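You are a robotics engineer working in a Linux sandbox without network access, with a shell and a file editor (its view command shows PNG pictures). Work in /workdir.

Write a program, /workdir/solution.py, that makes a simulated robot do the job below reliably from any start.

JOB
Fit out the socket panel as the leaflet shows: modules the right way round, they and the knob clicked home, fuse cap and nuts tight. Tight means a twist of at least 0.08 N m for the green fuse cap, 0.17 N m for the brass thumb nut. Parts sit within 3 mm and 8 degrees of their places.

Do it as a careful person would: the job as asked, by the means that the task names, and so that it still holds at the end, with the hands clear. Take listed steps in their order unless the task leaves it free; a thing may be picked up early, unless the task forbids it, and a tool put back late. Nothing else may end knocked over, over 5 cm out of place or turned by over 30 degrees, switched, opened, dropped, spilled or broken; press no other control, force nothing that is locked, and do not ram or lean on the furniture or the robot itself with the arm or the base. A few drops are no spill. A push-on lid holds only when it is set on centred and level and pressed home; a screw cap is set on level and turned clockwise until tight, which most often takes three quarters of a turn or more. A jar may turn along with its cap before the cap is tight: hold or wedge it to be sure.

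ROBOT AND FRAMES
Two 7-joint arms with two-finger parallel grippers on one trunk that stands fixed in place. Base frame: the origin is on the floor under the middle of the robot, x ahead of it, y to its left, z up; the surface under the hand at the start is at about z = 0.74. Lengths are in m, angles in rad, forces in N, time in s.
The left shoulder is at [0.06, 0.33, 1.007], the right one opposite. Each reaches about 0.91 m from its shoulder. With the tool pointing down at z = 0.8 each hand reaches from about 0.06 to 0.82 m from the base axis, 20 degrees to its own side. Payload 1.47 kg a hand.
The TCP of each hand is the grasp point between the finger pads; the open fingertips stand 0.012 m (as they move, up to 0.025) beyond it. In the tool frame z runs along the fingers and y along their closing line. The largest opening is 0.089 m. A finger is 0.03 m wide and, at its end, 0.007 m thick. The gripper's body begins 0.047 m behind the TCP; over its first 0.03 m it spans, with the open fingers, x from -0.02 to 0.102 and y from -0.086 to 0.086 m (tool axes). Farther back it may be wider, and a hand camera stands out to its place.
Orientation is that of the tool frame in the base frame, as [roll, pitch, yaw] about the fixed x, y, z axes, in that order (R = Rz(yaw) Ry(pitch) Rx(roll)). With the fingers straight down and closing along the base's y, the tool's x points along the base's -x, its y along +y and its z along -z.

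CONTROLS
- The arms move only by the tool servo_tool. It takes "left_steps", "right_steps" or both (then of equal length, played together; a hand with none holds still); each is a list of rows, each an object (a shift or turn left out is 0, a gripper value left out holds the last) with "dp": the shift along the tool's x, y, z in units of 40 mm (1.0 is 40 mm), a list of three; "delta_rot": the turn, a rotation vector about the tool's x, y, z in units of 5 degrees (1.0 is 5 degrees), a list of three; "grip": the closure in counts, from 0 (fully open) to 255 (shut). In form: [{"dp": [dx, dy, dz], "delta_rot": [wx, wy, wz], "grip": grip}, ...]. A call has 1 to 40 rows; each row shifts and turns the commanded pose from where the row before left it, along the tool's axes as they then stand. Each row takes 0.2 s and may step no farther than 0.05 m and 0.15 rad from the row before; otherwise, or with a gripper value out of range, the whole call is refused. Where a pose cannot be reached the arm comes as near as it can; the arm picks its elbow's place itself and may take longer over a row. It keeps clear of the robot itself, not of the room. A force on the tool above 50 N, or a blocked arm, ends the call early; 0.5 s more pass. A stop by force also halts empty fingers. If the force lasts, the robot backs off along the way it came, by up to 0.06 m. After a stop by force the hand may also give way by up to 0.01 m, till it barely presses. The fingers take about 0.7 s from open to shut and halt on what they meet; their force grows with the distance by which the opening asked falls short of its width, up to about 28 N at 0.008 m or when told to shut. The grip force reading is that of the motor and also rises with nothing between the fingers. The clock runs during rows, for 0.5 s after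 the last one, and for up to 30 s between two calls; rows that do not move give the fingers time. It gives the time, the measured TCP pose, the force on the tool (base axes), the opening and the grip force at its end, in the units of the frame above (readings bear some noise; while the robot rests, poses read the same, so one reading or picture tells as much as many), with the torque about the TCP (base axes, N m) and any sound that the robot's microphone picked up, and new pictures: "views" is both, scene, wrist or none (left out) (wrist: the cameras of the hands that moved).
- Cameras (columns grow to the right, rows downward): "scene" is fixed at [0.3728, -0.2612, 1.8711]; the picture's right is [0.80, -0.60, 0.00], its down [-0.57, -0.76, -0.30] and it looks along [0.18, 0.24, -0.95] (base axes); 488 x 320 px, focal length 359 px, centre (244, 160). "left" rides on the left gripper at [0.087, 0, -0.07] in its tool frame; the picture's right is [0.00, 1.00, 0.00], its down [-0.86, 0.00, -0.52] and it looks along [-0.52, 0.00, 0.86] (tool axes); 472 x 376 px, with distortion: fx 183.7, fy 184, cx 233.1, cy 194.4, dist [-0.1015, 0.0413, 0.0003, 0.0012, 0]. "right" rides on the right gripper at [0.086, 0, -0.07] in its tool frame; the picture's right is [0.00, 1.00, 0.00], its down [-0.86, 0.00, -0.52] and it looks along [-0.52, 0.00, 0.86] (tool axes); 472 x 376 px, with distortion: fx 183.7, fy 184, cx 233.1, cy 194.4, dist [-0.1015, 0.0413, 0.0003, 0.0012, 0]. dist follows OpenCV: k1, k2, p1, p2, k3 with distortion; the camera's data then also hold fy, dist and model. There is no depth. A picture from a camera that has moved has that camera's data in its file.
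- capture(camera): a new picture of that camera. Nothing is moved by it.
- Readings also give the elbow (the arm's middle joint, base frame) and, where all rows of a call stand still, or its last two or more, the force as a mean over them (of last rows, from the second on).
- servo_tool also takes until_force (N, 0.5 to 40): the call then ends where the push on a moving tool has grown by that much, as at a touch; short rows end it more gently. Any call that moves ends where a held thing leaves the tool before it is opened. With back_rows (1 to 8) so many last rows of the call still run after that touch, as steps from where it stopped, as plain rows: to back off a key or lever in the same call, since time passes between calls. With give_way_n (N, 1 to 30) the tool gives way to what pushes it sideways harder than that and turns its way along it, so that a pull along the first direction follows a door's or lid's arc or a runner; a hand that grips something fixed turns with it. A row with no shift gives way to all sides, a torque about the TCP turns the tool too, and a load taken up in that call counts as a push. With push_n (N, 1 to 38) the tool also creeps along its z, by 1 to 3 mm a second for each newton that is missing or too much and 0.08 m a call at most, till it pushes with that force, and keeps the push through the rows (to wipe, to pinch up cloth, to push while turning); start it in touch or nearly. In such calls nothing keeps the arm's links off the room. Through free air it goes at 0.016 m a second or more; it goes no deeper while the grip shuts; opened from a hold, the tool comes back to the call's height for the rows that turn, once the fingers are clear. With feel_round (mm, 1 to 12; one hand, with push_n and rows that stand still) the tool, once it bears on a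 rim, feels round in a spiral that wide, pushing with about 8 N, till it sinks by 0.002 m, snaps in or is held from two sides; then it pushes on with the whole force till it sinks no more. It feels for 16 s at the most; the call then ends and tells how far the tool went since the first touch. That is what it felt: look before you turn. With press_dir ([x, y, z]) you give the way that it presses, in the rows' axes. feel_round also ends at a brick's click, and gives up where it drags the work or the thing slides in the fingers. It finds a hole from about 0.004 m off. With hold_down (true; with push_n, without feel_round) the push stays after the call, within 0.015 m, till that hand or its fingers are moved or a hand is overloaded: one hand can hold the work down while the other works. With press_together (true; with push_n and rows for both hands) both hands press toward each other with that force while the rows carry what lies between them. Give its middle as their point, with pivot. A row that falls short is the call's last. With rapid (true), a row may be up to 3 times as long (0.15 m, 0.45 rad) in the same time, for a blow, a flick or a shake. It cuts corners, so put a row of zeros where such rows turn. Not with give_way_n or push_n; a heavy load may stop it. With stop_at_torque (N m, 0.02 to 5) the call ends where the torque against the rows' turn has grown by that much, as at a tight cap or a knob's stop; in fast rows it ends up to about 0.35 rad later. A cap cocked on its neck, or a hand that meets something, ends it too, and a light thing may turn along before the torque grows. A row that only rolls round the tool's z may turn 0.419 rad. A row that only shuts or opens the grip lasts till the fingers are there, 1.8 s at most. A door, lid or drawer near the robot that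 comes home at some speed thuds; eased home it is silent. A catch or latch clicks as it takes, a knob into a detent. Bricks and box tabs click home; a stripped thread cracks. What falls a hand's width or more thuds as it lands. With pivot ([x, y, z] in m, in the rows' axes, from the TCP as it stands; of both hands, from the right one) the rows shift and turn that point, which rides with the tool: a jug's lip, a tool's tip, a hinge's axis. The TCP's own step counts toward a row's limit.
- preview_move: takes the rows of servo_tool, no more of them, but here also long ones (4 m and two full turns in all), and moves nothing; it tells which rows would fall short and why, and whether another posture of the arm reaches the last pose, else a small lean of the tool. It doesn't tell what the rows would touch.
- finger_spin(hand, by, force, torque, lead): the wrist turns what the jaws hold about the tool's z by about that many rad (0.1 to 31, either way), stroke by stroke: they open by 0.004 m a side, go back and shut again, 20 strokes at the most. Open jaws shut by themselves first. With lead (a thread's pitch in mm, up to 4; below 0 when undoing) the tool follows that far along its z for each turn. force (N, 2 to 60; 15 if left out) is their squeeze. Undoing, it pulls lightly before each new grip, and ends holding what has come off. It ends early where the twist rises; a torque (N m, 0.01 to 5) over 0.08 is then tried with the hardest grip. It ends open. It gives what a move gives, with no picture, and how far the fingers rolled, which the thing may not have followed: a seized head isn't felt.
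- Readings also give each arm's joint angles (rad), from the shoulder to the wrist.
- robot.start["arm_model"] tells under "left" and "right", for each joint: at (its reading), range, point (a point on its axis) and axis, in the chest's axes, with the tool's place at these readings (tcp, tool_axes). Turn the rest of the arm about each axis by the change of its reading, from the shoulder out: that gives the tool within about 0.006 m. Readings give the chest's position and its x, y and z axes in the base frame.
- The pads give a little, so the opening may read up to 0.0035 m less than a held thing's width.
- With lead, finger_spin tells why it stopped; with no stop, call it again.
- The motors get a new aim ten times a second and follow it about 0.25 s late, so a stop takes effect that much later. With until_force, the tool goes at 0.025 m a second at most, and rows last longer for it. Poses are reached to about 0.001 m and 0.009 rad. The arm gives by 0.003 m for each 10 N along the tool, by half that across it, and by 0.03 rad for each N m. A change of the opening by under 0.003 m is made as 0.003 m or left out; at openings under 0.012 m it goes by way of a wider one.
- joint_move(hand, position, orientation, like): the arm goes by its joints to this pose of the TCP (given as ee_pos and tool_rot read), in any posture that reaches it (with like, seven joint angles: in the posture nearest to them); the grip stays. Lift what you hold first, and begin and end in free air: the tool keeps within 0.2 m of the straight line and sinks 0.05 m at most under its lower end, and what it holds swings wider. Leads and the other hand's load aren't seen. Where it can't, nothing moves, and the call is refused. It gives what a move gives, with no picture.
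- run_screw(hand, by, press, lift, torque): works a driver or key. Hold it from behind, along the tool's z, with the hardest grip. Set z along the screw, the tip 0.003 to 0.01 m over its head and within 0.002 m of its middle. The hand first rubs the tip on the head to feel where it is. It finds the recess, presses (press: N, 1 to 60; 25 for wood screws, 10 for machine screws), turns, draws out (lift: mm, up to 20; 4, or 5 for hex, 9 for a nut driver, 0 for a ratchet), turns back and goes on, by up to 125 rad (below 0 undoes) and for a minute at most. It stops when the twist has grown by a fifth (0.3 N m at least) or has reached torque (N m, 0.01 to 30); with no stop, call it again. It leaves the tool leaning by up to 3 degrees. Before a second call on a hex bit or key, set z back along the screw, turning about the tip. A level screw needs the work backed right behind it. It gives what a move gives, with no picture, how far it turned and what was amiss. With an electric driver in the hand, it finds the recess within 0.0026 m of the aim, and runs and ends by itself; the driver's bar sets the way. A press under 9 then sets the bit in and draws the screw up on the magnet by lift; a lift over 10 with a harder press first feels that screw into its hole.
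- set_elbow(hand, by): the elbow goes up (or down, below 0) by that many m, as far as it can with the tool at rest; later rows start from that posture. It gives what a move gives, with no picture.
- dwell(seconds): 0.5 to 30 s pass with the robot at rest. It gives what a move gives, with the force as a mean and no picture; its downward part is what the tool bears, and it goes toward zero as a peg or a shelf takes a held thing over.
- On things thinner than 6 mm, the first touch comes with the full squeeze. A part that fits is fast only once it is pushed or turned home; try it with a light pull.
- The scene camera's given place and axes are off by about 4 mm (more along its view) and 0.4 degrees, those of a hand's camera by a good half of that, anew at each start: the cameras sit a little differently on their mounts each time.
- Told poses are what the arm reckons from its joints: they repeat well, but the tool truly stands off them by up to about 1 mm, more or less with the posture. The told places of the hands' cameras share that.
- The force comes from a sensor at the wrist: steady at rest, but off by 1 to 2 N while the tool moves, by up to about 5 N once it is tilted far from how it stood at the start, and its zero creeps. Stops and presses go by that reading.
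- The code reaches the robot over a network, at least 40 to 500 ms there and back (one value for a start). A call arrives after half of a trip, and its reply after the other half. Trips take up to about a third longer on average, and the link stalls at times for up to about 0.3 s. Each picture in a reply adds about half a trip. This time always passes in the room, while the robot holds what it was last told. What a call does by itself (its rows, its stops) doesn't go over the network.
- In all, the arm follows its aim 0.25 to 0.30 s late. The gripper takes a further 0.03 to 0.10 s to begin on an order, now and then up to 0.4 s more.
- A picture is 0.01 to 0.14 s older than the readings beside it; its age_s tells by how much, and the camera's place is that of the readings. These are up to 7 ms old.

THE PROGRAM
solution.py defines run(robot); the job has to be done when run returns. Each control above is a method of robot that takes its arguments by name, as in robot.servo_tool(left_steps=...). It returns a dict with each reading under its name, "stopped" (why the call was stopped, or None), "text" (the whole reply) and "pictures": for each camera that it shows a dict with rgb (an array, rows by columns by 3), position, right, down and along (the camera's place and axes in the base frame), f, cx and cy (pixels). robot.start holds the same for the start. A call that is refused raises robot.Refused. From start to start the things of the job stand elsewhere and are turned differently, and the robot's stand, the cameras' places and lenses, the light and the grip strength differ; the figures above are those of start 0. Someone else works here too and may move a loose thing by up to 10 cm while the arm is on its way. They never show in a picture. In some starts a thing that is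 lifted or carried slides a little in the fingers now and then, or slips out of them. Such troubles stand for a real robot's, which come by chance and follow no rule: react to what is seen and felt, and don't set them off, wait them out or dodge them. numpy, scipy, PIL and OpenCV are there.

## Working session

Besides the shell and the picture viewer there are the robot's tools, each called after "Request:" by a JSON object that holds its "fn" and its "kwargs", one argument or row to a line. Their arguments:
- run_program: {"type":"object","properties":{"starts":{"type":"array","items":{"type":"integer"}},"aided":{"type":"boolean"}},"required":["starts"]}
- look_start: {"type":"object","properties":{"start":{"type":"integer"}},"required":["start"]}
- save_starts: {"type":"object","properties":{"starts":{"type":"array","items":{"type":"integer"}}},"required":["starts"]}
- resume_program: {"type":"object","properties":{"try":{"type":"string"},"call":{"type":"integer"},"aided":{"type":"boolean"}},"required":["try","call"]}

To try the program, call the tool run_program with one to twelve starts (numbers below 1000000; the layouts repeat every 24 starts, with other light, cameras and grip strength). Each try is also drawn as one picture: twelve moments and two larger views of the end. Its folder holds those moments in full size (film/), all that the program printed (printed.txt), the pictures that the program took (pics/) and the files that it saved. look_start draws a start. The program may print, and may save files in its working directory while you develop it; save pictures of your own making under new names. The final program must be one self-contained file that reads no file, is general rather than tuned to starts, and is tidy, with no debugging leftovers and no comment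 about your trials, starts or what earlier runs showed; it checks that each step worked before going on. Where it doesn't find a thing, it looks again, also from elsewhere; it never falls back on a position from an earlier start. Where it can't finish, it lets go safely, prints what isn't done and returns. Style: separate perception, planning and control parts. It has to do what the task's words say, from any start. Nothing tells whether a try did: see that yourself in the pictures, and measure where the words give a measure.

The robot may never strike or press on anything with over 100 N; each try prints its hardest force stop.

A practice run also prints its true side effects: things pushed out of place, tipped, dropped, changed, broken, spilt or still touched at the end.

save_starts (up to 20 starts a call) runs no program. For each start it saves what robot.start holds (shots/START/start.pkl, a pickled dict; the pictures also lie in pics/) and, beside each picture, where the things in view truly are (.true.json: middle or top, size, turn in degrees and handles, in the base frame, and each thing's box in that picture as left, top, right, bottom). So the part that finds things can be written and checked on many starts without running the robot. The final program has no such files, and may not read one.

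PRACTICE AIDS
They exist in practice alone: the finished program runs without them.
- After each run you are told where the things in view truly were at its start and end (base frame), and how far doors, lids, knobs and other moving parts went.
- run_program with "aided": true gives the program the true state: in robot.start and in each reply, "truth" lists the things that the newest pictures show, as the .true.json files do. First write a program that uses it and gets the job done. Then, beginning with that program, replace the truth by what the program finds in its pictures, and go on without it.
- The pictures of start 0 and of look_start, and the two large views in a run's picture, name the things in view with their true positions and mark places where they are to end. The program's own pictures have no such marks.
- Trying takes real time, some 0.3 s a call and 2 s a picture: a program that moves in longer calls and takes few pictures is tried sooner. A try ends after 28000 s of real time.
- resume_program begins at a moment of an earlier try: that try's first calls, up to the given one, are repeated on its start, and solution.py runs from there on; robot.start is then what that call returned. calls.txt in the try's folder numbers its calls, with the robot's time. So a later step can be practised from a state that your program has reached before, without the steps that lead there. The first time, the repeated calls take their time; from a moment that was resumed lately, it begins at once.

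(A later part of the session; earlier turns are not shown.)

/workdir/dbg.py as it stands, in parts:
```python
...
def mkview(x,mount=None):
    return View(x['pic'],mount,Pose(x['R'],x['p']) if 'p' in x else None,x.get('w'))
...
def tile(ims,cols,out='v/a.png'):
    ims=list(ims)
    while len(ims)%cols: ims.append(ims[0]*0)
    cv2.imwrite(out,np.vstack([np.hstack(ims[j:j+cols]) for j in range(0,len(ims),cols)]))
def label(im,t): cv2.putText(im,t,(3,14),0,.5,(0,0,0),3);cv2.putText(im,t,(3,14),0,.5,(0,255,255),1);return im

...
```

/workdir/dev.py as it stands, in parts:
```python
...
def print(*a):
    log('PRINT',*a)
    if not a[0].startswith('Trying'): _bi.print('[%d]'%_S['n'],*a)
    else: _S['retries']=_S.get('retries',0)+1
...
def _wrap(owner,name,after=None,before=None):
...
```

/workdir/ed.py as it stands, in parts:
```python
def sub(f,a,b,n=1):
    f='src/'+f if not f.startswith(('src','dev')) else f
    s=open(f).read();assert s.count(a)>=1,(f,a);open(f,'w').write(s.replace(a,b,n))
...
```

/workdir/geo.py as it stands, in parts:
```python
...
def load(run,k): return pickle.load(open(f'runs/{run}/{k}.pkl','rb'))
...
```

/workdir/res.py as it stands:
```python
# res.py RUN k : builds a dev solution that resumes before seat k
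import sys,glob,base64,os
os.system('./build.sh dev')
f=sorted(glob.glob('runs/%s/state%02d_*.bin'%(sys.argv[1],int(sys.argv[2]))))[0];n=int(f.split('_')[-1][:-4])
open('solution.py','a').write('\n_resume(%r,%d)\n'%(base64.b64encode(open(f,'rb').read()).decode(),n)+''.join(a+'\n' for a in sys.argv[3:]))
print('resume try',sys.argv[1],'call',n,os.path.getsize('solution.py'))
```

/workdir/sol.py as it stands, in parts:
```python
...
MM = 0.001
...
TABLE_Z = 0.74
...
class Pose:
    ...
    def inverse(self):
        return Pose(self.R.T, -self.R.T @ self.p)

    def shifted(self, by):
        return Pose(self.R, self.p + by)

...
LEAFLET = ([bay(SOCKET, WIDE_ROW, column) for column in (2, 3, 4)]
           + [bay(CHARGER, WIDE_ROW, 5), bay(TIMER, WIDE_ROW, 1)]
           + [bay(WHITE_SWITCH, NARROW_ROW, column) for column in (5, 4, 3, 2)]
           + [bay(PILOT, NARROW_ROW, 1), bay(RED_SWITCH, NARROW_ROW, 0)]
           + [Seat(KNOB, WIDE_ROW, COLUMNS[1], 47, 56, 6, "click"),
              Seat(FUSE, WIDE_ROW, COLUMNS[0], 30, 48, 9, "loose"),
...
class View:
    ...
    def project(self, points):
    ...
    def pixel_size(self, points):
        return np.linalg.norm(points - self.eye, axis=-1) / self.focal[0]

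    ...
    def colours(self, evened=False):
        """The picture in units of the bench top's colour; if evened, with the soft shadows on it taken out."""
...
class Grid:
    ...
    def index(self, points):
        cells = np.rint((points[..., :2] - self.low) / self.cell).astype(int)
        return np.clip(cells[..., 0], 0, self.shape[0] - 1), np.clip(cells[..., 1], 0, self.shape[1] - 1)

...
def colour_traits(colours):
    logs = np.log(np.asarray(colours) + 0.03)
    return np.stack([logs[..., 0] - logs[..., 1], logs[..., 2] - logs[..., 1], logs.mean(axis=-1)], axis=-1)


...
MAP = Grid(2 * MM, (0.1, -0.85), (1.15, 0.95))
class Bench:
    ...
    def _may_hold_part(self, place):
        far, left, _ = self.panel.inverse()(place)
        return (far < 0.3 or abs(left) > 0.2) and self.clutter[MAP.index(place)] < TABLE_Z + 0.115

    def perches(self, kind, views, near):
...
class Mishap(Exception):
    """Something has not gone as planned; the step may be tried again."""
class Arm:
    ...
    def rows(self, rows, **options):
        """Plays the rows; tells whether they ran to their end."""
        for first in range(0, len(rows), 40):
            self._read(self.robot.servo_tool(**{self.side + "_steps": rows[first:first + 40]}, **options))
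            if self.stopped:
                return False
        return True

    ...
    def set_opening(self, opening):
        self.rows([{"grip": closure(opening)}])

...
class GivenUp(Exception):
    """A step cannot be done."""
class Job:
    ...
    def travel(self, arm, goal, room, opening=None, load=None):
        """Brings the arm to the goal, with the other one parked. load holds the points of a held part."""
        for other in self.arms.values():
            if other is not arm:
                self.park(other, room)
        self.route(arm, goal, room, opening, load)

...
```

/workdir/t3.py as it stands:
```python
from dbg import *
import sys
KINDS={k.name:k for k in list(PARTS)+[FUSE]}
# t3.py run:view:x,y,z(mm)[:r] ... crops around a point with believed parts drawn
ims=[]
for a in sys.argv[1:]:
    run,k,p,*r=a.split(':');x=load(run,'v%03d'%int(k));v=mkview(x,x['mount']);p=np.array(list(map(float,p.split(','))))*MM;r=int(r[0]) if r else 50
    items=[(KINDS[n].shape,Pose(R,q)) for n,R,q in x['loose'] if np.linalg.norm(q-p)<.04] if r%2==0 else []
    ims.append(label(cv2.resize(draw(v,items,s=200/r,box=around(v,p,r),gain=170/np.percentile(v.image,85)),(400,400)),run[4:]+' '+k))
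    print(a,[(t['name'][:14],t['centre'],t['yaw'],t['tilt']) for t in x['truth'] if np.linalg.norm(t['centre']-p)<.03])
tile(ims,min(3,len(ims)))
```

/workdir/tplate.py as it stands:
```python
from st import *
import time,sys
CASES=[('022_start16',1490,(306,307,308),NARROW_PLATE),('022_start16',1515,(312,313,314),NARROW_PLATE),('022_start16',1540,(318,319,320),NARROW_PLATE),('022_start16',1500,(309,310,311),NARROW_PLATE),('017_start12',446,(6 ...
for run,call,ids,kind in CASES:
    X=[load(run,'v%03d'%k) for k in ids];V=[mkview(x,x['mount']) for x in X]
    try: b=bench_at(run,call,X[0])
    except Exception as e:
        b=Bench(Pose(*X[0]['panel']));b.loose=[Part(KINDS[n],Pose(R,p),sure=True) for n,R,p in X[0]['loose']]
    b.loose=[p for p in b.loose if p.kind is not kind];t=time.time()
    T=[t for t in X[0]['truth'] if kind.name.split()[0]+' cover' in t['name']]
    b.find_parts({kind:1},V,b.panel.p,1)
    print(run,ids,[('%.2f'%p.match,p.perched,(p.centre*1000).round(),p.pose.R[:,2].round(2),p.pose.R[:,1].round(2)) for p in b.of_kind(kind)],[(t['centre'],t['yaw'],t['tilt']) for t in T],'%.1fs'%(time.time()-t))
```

```bash
cd /workdir && cat > e.py <<'E'
from ed import *
sub('29_bench.py','''        return (far < 0.3 or abs(left) > 0.2) and self.clutter[MAP.index(place)] < TABLE_Z + 0.115
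''','''        if self.leaflet_area[MAP.index(place)]:
            return far < 0.3 or abs(left) > 0.2
        return self.clutter[MAP.index(place)] < TABLE_Z + 0.115
''')
E
python e.py; cat src_023/*.py > sol.py; python tplate.py | cut -c1-200; ./build.sh; (python tsur.py 023_start18 023_start2{0,1,2,3} 015_start{0,1,2,3} 017_start{4,5} > v/s1.txt 2>&1 & python tsur.py 017_start{6,7,8,9,10,11,12,13,14,15} > v/s2.txt 2>&1; wait); cat v/s1.txt v/s2.txt
```

```text
022_start16 (306, 307, 308) [('0.47', True, array([566., -81., 788.]), array([-0.68, -0.01,  0.73]), array([-0.01,  1.  ,  0.  ]))] [([0.566, -0.082, 0.789], -89.0, 44)] 8.0s
022_start16 (312, 313, 314) [('0.43', True, array([567., -56., 788.]), array([-1.  , -0.01,  0.03]), array([-0.01,  1.  , -0.03]))] [([0.567, -0.08, 0.793], -89.0, 90)] 8.1s
022_start16 (318, 319, 320) [('0.56', True, array([569., -98., 791.]), array([1.  , 0.02, 0.05]), array([-0.02,  1.  , -0.  ]))] [([0.567, -0.08, 0.793], -89.0, 90)] 8.2s
022_start16 (309, 310, 311) [('0.55', True, array([567., -81., 788.]), array([-0.69, -0.01,  0.73]), array([-0.01,  1.  ,  0.  ]))] [([0.566, -0.082, 0.789], -89.0, 44)] 8.0s
017_start12 (68, 69, 70) [('0.39', True, array([661.,  25., 751.]), array([-0.33, -0.01,  0.94]), array([-0.  ,  1.  ,  0.01]))] [([0.66, 0.024, 0.753], -90.0, 12)] 8.2s
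017_start11 (87, 88) [('0.73', False, array([695.,  24., 756.]), array([0., 0., 1.]), array([ 0.04,  1.  , -0.  ]))] [([0.695, 0.023, 0.756], -92.0, 0)] 0.9s
015_start2 (85, 86) [('0.76', False, array([706., -79., 756.]), array([-0., -0.,  1.]), array([0.02, 1.  , 0.  ]))] [([0.705, -0.079, 0.756], -91.0, 0)] 0.9s
023_start18 20 16s nae0.74 wie0.73 tib0.62 tht0.59? sot0.59 fup0.59 sot0.57 sot0.55 reh0.55 tht0.54 fud0.54 pit0.52 tir0.49 tht0.48? chr0.47 whh0.46 tht0.46? whh0.43 whh0.39 whh0.39 MISSING []
023_start20 20 16s nae0.71 wie0.71 tht0.65 pit0.62 fup0.58 reh0.57 tht0.56 tib0.56 sot0.56 whh0.54 fud0.53 tht0.52? sot0.52 tht0.51? sot0.50 whh0.50 tir0.49 whh0.48 whh0.46 chr0.41 MISSING []
023_start21 20 16s nae0.74 wie0.71 tht0.62 fup0.59 tht0.57? pit0.57 reh0.55 whh0.55 fud0.52 tht0.51? tht0.50? sot0.50 sot0.50 whh0.49 sot0.48 whh0.48 tib0.46 whh0.45 tir0.44 chr0.36 MISSING []
023_start22 20 16s nae0.74 wie0.65 fup0.65 whh0.60~ sot0.58 tib0.58 pit0.57 sot0.57 reh0.57 tht0.56? whh0.56 sot0.54 fud0.53 tht0.53 tht0.51? whh0.50 tht0.47? tir0.44 chr0.41 whh0.34 MISSING []
023_start23 20 16s nae0.73 wie0.69 fup0.61 tib0.59 tht0.59? fud0.59 reh0.57 sot0.55 pit0.55 chr0.54 tht0.53? sot0.51 whh0.51 tht0.51? whh0.50 tir0.49 sot0.49 tht0.48? whh0.46 whh0.43 MISSING []
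Traceback (most recent call last):
  File "/workdir/tsur.py", line 20, in <module>
    vs,P,T=survey(r);b=Bench(P);t0=time.time();b.find_parts(dict(PARTS),vs,P.p,1.5);out=[]
           ~~~~~~^^^
  File "/workdir/tsur.py", line 7, in survey
    X=[load(r,'v%03d'%k) for k in range(12)];m={}
       ~~~~^^^^^^^^^^^^^
  File "/workdir/dbg.py", line 3, in load
    def load(run,k): return pickle.load(open(f'runs/{run}/{k}.pkl','rb'))
                                        ~~~~^^^^^^^^^^^^^^^^^^^^^^^^^^^^
FileNotFoundError: [Errno 2] No such file or directory: 'runs/015_start0/v000.pkl'
017_start6 20 15s nae0.73 tht0.65 wie0.64 tib0.62 fup0.62 tht0.62 reh0.61~ tht0.60? sot0.60 sot0.56 tht0.55 pit0.54 tir0.53 sot0.52 fud0.52 whh0.51 whh0.51~ whh0.50 chr0.44 whh0.43 MISSING []
017_start7 20 15s nae0.75 wie0.72 fup0.66 tht0.62? tib0.60 reh0.59~ tht0.58 sot0.57 sot0.57 tht0.56? fud0.55 sot0.54 whh0.54 pit0.51 whh0.50 tir0.50 tht0.48? chr0.46 whh0.43 whh0.42 MISSING []
017_start8 20 16s nae0.72 wie0.70 tht0.64 whh0.63 fup0.61 pit0.61 tht0.60 tib0.58 tht0.58 whh0.57 whh0.57~ reh0.56 sot0.56 whh0.55 fud0.51 sot0.51 tht0.48? tir0.47 sot0.44 chr0.44 MISSING []
017_start9 20 15s nae0.75 wie0.71 fup0.65 fud0.63 reh0.62 tht0.61 sot0.60 tht0.59? pit0.59 tht0.59? tib0.58 sot0.55 whh0.53 tht0.49? sot0.49 tir0.49 chr0.44 whh0.42 whh0.42~ whh0.40 MISSING []
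017_start10 20 16s wie0.74 nae0.73 tht0.61 tht0.59? tht0.58? whh0.57 whh0.56 sot0.56 sot0.55 tht0.54? sot0.53 fud0.53 fup0.52 tib0.52 reh0.51 pit0.48 tir0.46 whh0.38 whh0.38~ chr0.36 MISSING []
017_start11 20 15s wie0.69 nae0.69 fup0.59 whh0.58 tib0.57 sot0.55 sot0.55 whh0.54~ reh0.53 tht0.53 tht0.52? tht0.50 tht0.50? fud0.49 whh0.47 sot0.45 tir0.45 pit0.44 chr0.36 whh0.34 MISSING []
017_start12 20 16s nae0.77 wie0.70 tib0.56 reh0.55 tht0.55 tht0.54? fud0.54 fup0.54 sot0.54 pit0.54 whh0.53 sot0.52 whh0.51~ sot0.50 tht0.50? tht0.49? whh0.49 tir0.45 whh0.45 chr0.36 MISSING []
017_start13 20 17s nae0.72 wie0.69 tib0.62 tht0.60? tht0.58 sot0.55 reh0.54 fud0.54 sot0.53 fup0.52 tht0.52? sot0.51 pit0.50 whh0.50 whh0.50 tht0.50? whh0.49 tir0.45 chr0.43 whh0.33 MISSING []
017_start14 20 16s nae0.74 wie0.70 fup0.64 sot0.64 tht0.63? tib0.60 whh0.60 sot0.59 sot0.58 pit0.57 fud0.56 reh0.53 whh0.52 tir0.51 tht0.50? tht0.49 chr0.49 tht0.47 whh0.46 whh0.42 MISSING []
017_start15 20 16s nae0.72 wie0.70 fup0.58 sot0.58 tht0.58 tht0.57? sot0.57 tib0.56 tht0.52? reh0.51 sot0.50 fud0.50 whh0.48 tht0.48? whh0.48 whh0.44 tir0.44 pit0.42 whh0.39 chr0.31 MISSING []
```

```bash
cd /workdir && cat exp_drop.py; cat lg.sh; cat build.sh; grep -n "===== the fuse " -A45 runs/023_start17/log.txt | cut -c1-220 | head -60
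```

```text
_NM={'socket':'socket','charger':'charger','timer':'blue timer','white switch':'white switch','red switch':'red switch','pilot light':'pilot','timer knob':'knob','fuse':'cartridge','fuse cap':'fuse cap','thumb nut':'thumb','narrow plate':'narrow cover','wide plate':'wide cover'}
_rng=np.random.default_rng(DEV.get('seed',0));_D=dict(seat=None,left=0)
_carry=Job.carry
def _carry2(job,part,grasp,end,height,room):
    if _D['left'] and not part.perched and not grasp.askew and part.upright:
        _D['left']-=1;arm=job.arms[grasp.side];seat=_D['seat']
        if part.kind in PLATES: spot=np.array([_rng.uniform(-.08,.12),_rng.uniform(-.02,.02),0])
        elif _rng.random()<.25: spot=np.array([seat.x,seat.y,0])*MM+_rng.normal(0,.004,3)*(1,1,0)
        else: spot=np.array([_rng.uniform(-.075,.075) if _rng.random()<.8 else _rng.uniform(.08,.17),_rng.uniform(-.2,.2),0])
        p=job.bench.panel(spot);held=arm.pose*grasp.hold.inverse()
        goal=arm.aim.shifted(np.r_[p[:2]-held.p[:2],.815+_rng.uniform(0,.02)-held.p[2]])
        if strain(arm.side,goal)<1 and room.crowding(goal,arm.opening+.01,grasp.hold.inverse()(part.kind.skin))<1:
            job.travel(arm,goal,room,load=grasp.hold.inverse()(part.kind.skin))
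            arm.set_opening(arm.opening+.012);arm.set_opening(arm.opening);arm.set_opening(0)
            log('DROPPED',part.kind.name,'at',spot*1000);_D['at']=p
            raise Mishap('dropped on purpose')
        _D['left']+=1
    return _carry(job,part,grasp,end,height,room)
Job.carry=_carry2
def _unknown(job,kind):
    known=[p.centre for p in job.bench.loose if not p.perched]+[(job.bench.panel*pose)(k.body.centre) for k,pose in job.bench.fitted]
    return [t for t in _S['truth'] if _NM.get(kind.name,'?') in t['name'] and all(np.linalg.norm(np.array(t['centre'])-c)>.012 for c in known)]
_wrap(Bench,'perches',lambda r,c,s,kind,views:log('PERCHES',[v.id for v in views],(r[:4]*1000).round().tolist()))
_wrap(G,'examine_perched',lambda r,c,kind,place,views:log('PERCHED %.2f'%r.match,r.centre*1000,'tilt %.0f'%(angle_between(r.pose.R[:,2],EZ)/DEG),_true(r.pose(kind.shape.centre))))
_search=Job.search
def _search2(job,kind,near):
    before=list(job.bench.loose)
    if near is None: return _search(job,kind,near)
    job.find_in(kind,job.look_closely(np.r_[near[:2],TABLE_Z],.35,.27));T=_unknown(job,kind)
    new=[p for p in job.bench.loose if p not in before]
    good=[p for p in new if any(np.linalg.norm(np.array(t['centre'])-p.pose(kind.shape.centre))<.012 for t in _S['truth']+[]) or kind is NUT]
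    log('FOUND',kind.name,[(p.centre*1000,'%.2f'%p.match,p.perched,_true(p.pose(kind.shape.centre))) for p in new],'UNKNOWN',[(t['centre'],t['yaw'],t['tilt']) for t in T])
    if not good:
        job.bench.loose=before
        if not T: return _search(job,kind,None)
        t=min(T,key=lambda t:np.linalg.norm(t['centre']-near));c=np.array(t['centre']);log('MISSED',kind.name,t)
        views=job.look_closely(c,.55,.19)
        if kind in PLATES: part=Part(kind,Pose(turn((t['yaw']+90)*DEG*EZ),c-4*MM*EZ),sure=True,perched=True)
        else: part=examine_perched(kind,c,views)
        job.bench.loose.append(part)
Job.search=_search2
_fill3=Job.fill
def _fill4(job,seat):
    if seat in job.done: return
    _D.update(seat=seat,left=DEV.get('drops',1));_S['skips']=min(_S.get('skips',0),0)
    _fill3(job,seat)
    if seat is LEAFLET[DEV.get('last',19)]: raise GivenUp('end of experiment')
Job.fill=_fill4
#!/bin/bash
# lg.sh run [from to] : condensed log
awk -v a=${2:-0} -v b=${3:-99999} '{n=substr($1,2)+0} n>=a && n<=b' runs/$1/log.txt | sed "s/stopped in row \([0-9]*\) ([a-z]* hand)/row\1/; s/.press_dir.: \[[^]]*\], //; s/  */ /g; s/\[ /[/g; s/TRUE-err/T/; s/.hardest press[^']*., //; s/.stops so far[^']*.,* *//; s/servo //; s/^\[\([0-9]*\) [0-9]*s\]/\1/; s/'//g; s/until_force/uf/; s/give_way_n/gw/" | if [ -z "$Q" ]; then sed "s/ q \[[^]]*\]//"; else cat; fi | if [ -z "$ALL" ]; then grep -v "TRIM\|^[0-9]* [lr] [0-9]* p .*w[0-9.]* *$\|^[0-9]* joint . 0 p .*w[0-9.]* *$"; else cat; fi
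#!/bin/sh
cd /workdir; cat src/*.py > sol.py; cp sol.py solution.py
[ "$1" = dev ] && cat dev.py >> solution.py
exit 0
535:[346 630s] ===== the fuse at 142 mm in the wide row real 567
536-[346 630s] PLAN left (780.6 291.8 791.8 tw0 ln10) w6/20  -> (593.4 163.5 817.8 tw-15 ln10) SEATS 0.06
537-[347 633s]     joint r 0  p [ 329.8 -330.3  999.9] F [0.7 0.6 0.1] w30.8 q [  0 -42   0 147   0  75   0] 
538-[347 633s] TRIM d[-0.2 -0.3 -0.1] r[0.21, 0.0, 0.23] -> d[-0.2 -0.3 -0.1] r[0.21, 0.0, 0.23]
539-[348 634s]     servo l 1  p [330.  330.2 999.7] F [-0.3  0.1  0.1] w20.0 q [  0 -42   0 147   0  75   0] 
540-[349 637s]     joint l 0  p [781.  291.3 836.1] F [-0.7 -0.6 -0.2] w20.0 q [ 3 52  1 64 -2 54  4] 
541-[349 637s] TRIM d[ 0.4 -0.5 -0.7] r[0.02, 0.09, 0.07] -> d[ 0.4 -0.5 -0.7] r[0.02, 0.09, 0.07]
542-[350 637s]   view 52 left
543-[350 637s] AGAIN True 0.66/0.77 d[-0.8  0.3  0. ] r[-0.0, -0.0, 1.11] TRUE-err [ 1.3  1.1 -2. ] yaw 60.0 tilt 0 foot 0.744
544-[351 639s]     servo l 2  p [779.8 292.4 808.9] F [-0.7 -0.6 -0.2] w20.0 q [ 3 54  1 66 -2 51  4] 
545-[351 639s] TRIM d[-0.1  0.3 -0.7] r[0.02, 0.09, 0.07] -> d[-0.1  0.3 -0.7] r[0.02, 0.09, 0.07]
546-[352 641s]     servo l 5 {'until_force': 5} p [780.2 292.4 791.9] F [-0.5 -0.6  0. ] w20.0 q [ 3 55  1 66 -2 49  4] 
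547-[353 642s]     servo l 1  p [780.3 292.4 792. ] F [-0.4 -0.6 -0.2] w6.4 q [ 3 55  1 66 -2 49  4] 
548-[354 643s]     servo l 2  p [780.3 292.3 821.8] F [-0.7 -0.7 -0.3] w6.4 q [ 3 53  1 65 -2 52  4] 
549-[355 644s]     servo l 1  p [779.9 292.6 833.1] F [-0.5 -0.6 -0.9] w6.4 q [ 3 52  1 65 -2 54  4] 
550-[356 646s]     joint l 0  p [593.9 163.1 864.1] F [-0.5 -0.9 -0.4] w6.4 q [ 17  17   1 116  -1  37   3] 
551-[357 647s]     servo l 2  p [593.3 163.8 852.6] F [-0.7 -0.7 -0.1] w6.4 q [ 17  19   1 116  -1  35   3] 
552-[357 647s] TRIM d[-0.5  0.4  0.6] r[-0.04, -0.08, 0.21] -> d[-0.5  0.4  0.6] r[-0.04, -0.08, 0.21]
553-[358 647s]   view 53 left
554-[358 647s] HELD 0.37 tool d [0. 0. 0.] r [0. 0. 0.] TRUE-err [ 1.3 -0.   0.6] yaw 46.0 tilt 1 foot 0.804
555-[358 647s] PANEL [-0.2  0.3 -0. ] 0.29
556-[359 649s]     servo l 3  p [593.8 163.6 839.5] F [-0.6 -0.6  0. ] w6.4 q [ 17  20   1 117  -1  33   3] 
557-[359 649s] TRIM d[ 0.2 -0.  -0.5] r[-0.04, -0.08, -0.09] -> d[ 0.2 -0.  -0.5] r[-0.04, -0.08, -0.09]
558-[360 653s]     servo l 14 {'until_force': 4} p [594.5 163.5 818.1] F [-1.2 -0.7  0.2] w6.4 q [ 17  22   1 117  -1  30   4] ['stopped in row 14 (left hand): TOUCH']
559-[360 653s] OFFERED d[ 0.9 -0.1  0.1] r[-0.04, -0.08, -0.09]
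560-[361 654s]     servo l 1  p [594.3 163.5 818.2] F [-0.7 -0.9 -0.3] w14.0 q [ 17  22   1 117  -1  30   4] 
561-[362 655s]     servo l 3  p [594.2 163.6 863.7] F [-0.7 -0.7 -0.4] w14.0 q [ 17  17   1 116  -1  37   3] 
562-[363 657s]     servo l 1  p [594.4 163.7 863.5] F [-0.9 -0.7 -0.4] w0.0 q [ 17  18   1 116  -1  37   3] 
563-[364 658s]     joint l 0  p [596.6 163.  856.5] F [-0.5 -0.4  0.1] w0.0 q [ 16  24   1 104  -1  52   3] 
564-[364 658s] TRIM d[0.1 0.1 0. ] r[-0.09, -0.21, 0.16] -> d[0.1 0.1 0. ] r[-0.09, -0.21, 0.16]
565-[365 661s]     servo l 13 {'until_force': 3} p [597.  162.8 826.7] F [-0.8 -0.1  0.9] w0.0 q [ 16  27   1 105  -1  48   3] ['stopped in row 13 (left hand): TOUCH']
566-[366 663s]     servo l 3  p [597.1 163.  872.2] F [-0.5 -0.4  0.2] w0.0 q [ 16  23   1 103  -1  54   3] 
567:[366 663s] ===== the fuse cap at 142 mm in the wide row real 593
568-[366 663s] PLAN left (761.0 408.1 777.3 tw-1 ln0) w25/39  -> (596.8 162.6 816.3 tw-15 ln-0) SEATS 0.27
569-[367 664s]     servo l 1  p [597.1 162.9 871.9] F [-0.5 -0.3  0.4] w38.9 q [ 16  23   1 103  -1  54   3] 
570-[368 666s]     joint l 0  p [761.3 408.  821.9] F [-0.6 -0.4  0.4] w38.9 q [-6 60 -1 49  1 71 -8] 
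571-[368 666s] TRIM d[ 0.3 -0.1 -0.4] r[-0.21, 0.0, 0.18] -> d[ 0.3 -0.1 -0.4] r[-0.21, 0.0, 0.18]
572-[369 666s]   view 54 left
573-[369 666s] AGAIN True 0.63/0.71 d[ 0.  -0.1 -0. ] r[0.0, 0.0, 0.0] TRUE-err [ 1.  -0.  -0.3] yaw 83.0 tilt 0 foot 0.74
574-[370 668s]     servo l 2  p [761.1 408.2 798.2] F [-0.6 -0.3  0.5] w38.9 q [-6 61 -1 50  1 68 -8] 
575-[370 668s] TRIM d[0.1 0.2 0.3] r[-0.09, -0.11, 0.18] -> d[0.1 0.2 0.3] r[-0.09, -0.11, 0.18]
576-[371 670s]     servo l 6 {'until_force': 5} p [761.1 408.3 777.1] F [-0.5 -0.2  0.2] w38.9 q [-6 63 -1 51  1 66 -8] 
577-[372 671s]     servo l 1  p [761.1 408.4 777.4] F [-0.6  0.   0.4] w24.8 q [-6 63 -1 51  1 66 -8] 
578-[373 672s]     servo l 2  p [761.7 408.2 808.1] F [-0.6 -0.1  0. ] w24.8 q [-6 61 -1 50  1 69 -8] 
579-[374 674s]     servo l 2  p [761.1 407.8 832.4] F [-0.6  0.1  0.1] w24.8 q [-6 60 -1 48  1 72 -8] 
580-[375 676s]     joint l 0  p [597.2 162.4 867.5] F [-0.4  0.1  0. ] w24.8 q [ 17  24   1 103  -1  54   3] 
581-[376 677s]     servo l 2  p [596.9 162.3 855.1] F [-0.6 -0.4 -0.1] w24.8 q [ 16  25   1 103  -1  52   3] 
582-[376 677s] TRIM d[ 0.1 -0.2 -0.3] r[0.03, 0.23, 0.1] -> d[ 0.1 -0.2 -0.3] r[0.03, 0.23, 0.1]
583-[377 677s]   view 55 left
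584-[377 677s] HELD 0.40 tool d [0.2 0.  0. ] r [ 0. -0. -0.] TRUE-err [ 1.9 -0.8  0.4] yaw 68.0 tilt 0 foot 0.817
585-[377 677s] PANEL [-0.  0. -0.] 0.32
586-[378 679s]     servo l 3  p [596.8 162.6 843.3] F [-0.5  0.1  0.4] w24.8 q [ 16  25   1 104  -1  51   3] 
587-[378 679s] TRIM d[ 0.2 -0.1 -0.1] r[0.15, 0.2, -0.22] -> d[ 0.2 -0.1 -0.1] r[0.15, 0.2, -0.22]
588-[379 682s]     servo l 16 {'until_force': 4} p [597.6 162.3 822.5] F [-0.1 -0.1  0.8] w24.8 q [ 16  28   1 105  -1  48   3] ['stopped in row 13 (left hand): TOUCH']
589-[379 682s] OFFERED d[ 1.  -0.4  6.1] r[0.03, 0.23, -0.22]
590-[380 685s]     servo l 10  p [595.7 163.5 822.2] F [-0.5 -0.2  0.3] w30.8 q [ 32  28 -16 105  10  48 101] 
591-[381 688s]     servo l 10 {'stop_at_torque': 0.12} p [596.7 162.  821.2] F [ 2.6 -0.7  0.3] Tz -0.01 G 28.0 w24.8 q [  3  28  16 105 -10  47 -66] 
592-[381 688s] STROKE 0.00 +3.14 False
593-[382 692s]     servo l 13  p [595.6 163.  821.4] F [-0.6 -0.3  0.3] w30.8 q [ 30  28 -14 106   9  47 102] 
594-[383 695s]     servo l 10 {'stop_at_torque': 0.12} p [597.  162.1 820.4] F [ 2.6 -0.7  0.4] Tz -0.01 G 28.0 w24.8 q [  1  29  18 105 -12  48 -65] 
```

```bash
cd /workdir && cat > exp_drop.py <<'E'
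_NM={'socket':'socket','charger':'charger','timer':'blue timer','white switch':'white switch','red switch':'red switch','pilot light':'pilot','timer knob':'knob','fuse':'cartridge','fuse cap':'fuse cap','thumb nut':'thumb','narrow plate':'narrow cover','wide plate':'wide cover'}
_rng=np.random.default_rng(DEV.get('seed',0));_D=dict(seat=None,spots=[],start=None)
_offer=Job.offer
def _offer2(job,part,grasp,seat,end,room):
    if _D['spots']:
        spot=_D['spots'].pop(0);arm=job.arms[grasp.side];held=arm.pose*grasp.hold.inverse()
        if spot!='here':
            if spot=='way': p=held.p+(end.p-held.p)*_rng.uniform(.1,1.)+_rng.normal(0,.01,3);z=.8+_rng.uniform(0,.02)
            else: p=job.bench.panel(np.r_[spot[:2],0]*MM);z=spot[2]*MM
            goal=arm.aim.shifted(np.r_[p[:2]-held.p[:2],z-held.p[2]])
            job.travel(arm,goal,room,load=grasp.hold.inverse()(part.kind.skin))
        arm.set_opening(arm.opening+.012);arm.set_opening(0)
        log('DROPPED',part.kind.name,'at',job.bench.panel.inverse()((arm.pose*grasp.hold.inverse()).p)*1000)
        raise Mishap('dropped on purpose')
    return _offer(job,part,grasp,seat,end,room)
Job.offer=_offer2
_wrap(Job,'search',lambda r,c,s,kind,near=None:log('TRUTH',[(t['centre'],t['yaw'],t['tilt']) for t in _S['truth'] if _NM.get(kind.name,'?') in t['name']]))
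_fill3=Job.fill
def _fill4(job,seat):
    if seat in job.done: return
    _D.update(seat=seat,spots=list(DEV['drops'].get(LEAFLET.index(seat),[])));_S['skips']=min(_S.get('skips',0),0)
    _fill3(job,seat)
    if seat is LEAFLET[DEV.get('last',19)]: raise GivenUp('end of experiment')
Job.fill=_fill4
E
python res.py 023_start17 12 "DEV.update(last=13,drops={12:['here',(130,200,800)]})" "$(cat exp_drop.py)"
```

```text
resume try 023_start17 call 346 173018
```

Request:
{"fn": "resume_program", "kwargs": {
  "try": "023_start17",
  "call": 346,
  "aided": true
}}

```text
start 17: the program ran to its end; ended at 1793 s after 510 calls; force stops 1, the hardest at 50 N; side effects: none; picture: runs/024_start17/film.png
truly, at the start (base frame, m): white cartridge fuse middle [0.782, 0.291, 0.76], turned 60.0 degrees; narrow cover plate middle [0.7, 0.02, 0.756], turned -90.0 degrees; wide cover plate middle [0.78, 0.02, 0.756], turned -90.0 degrees; white socket module middle [0.499, -0.269, 0.756], turned -75.0 degrees; white socket module middle [0.441, -0.334, 0.756], turned -86.0 degrees; white socket module middle [0.606, -0.31, 0.756], turned -86.0 degrees; grey charger module middle [0.556, -0.412, 0.756], turned 158.0 degrees; blue timer module middle [0.682, -0.311, 0.761], turned -69.0 degrees; white switch module middle [0.441, 0.205, 0.757], turned -121.0 degrees; white switch module middle [0.366, 0.379, 0.751], turned 60.0 degrees; white switch module middle [0.472, 0.324, 0.757], turned -107.0 degrees; white switch module middle [0.584, 0.314, 0.757], turned -67.0 degrees; red switch module middle [0.667, 0.303, 0.751], turned 66.0 degrees; amber pilot light middle [0.82, 0.403, 0.749], turned -169.0 degrees; black timer knob middle [0.704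, -0.403, 0.748], turned -8.0 degrees; green fuse cap middle [0.76, 0.408, 0.754], turned 83.0 degrees
truly, at the end (base frame, m): white cartridge fuse middle [0.398, 0.005, 0.756], turned 61.0 degrees; narrow cover plate middle [0.7, 0.02, 0.756], turned -90.0 degrees; wide cover plate middle [0.78, 0.02, 0.756], turned -90.0 degrees; white socket module middle [0.596, 0.048, 0.77], turned -90.0 degrees; white socket module middle [0.596, -0.008, 0.77], turned -90.0 degrees; white socket module middle [0.596, -0.066, 0.77], turned -90.0 degrees; grey charger module middle [0.596, -0.123, 0.77], turned -90.0 degrees; blue timer module middle [0.596, 0.105, 0.775], turned -90.0 degrees; white switch module middle [0.529, -0.122, 0.771], turned -91.0 degrees; white switch module middle [0.529, 0.049, 0.772], turned -89.0 degrees; white switch module middle [0.529, -0.065, 0.771], turned -90.0 degrees; white switch module middle [0.529, -0.008, 0.772], turned -90.0 degrees; red switch module middle [0.529, 0.162, 0.771], turned -90.0 degrees; amber pilot light middle [0.529, 0.105, 0.771], turned 103.0 degrees; black timer knob middle [0.596, 0.105, 0.795], turned 53.0 degrees; green fuse cap middle [0.596, 0.162, 0.793], turned 74.0 degrees
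[809] SKIP the fuse at 142 mm in the wide row could not be fitted
[855] Stopping: end of experiment.
[856] Not fitted: fuse, narrow plate, wide plate, thumb nut, thumb nut, thumb nut, thumb nut.
done 13 calls 856 views 142 clock 1792.6 real 1320 elbow y -0.33 retries 15
```

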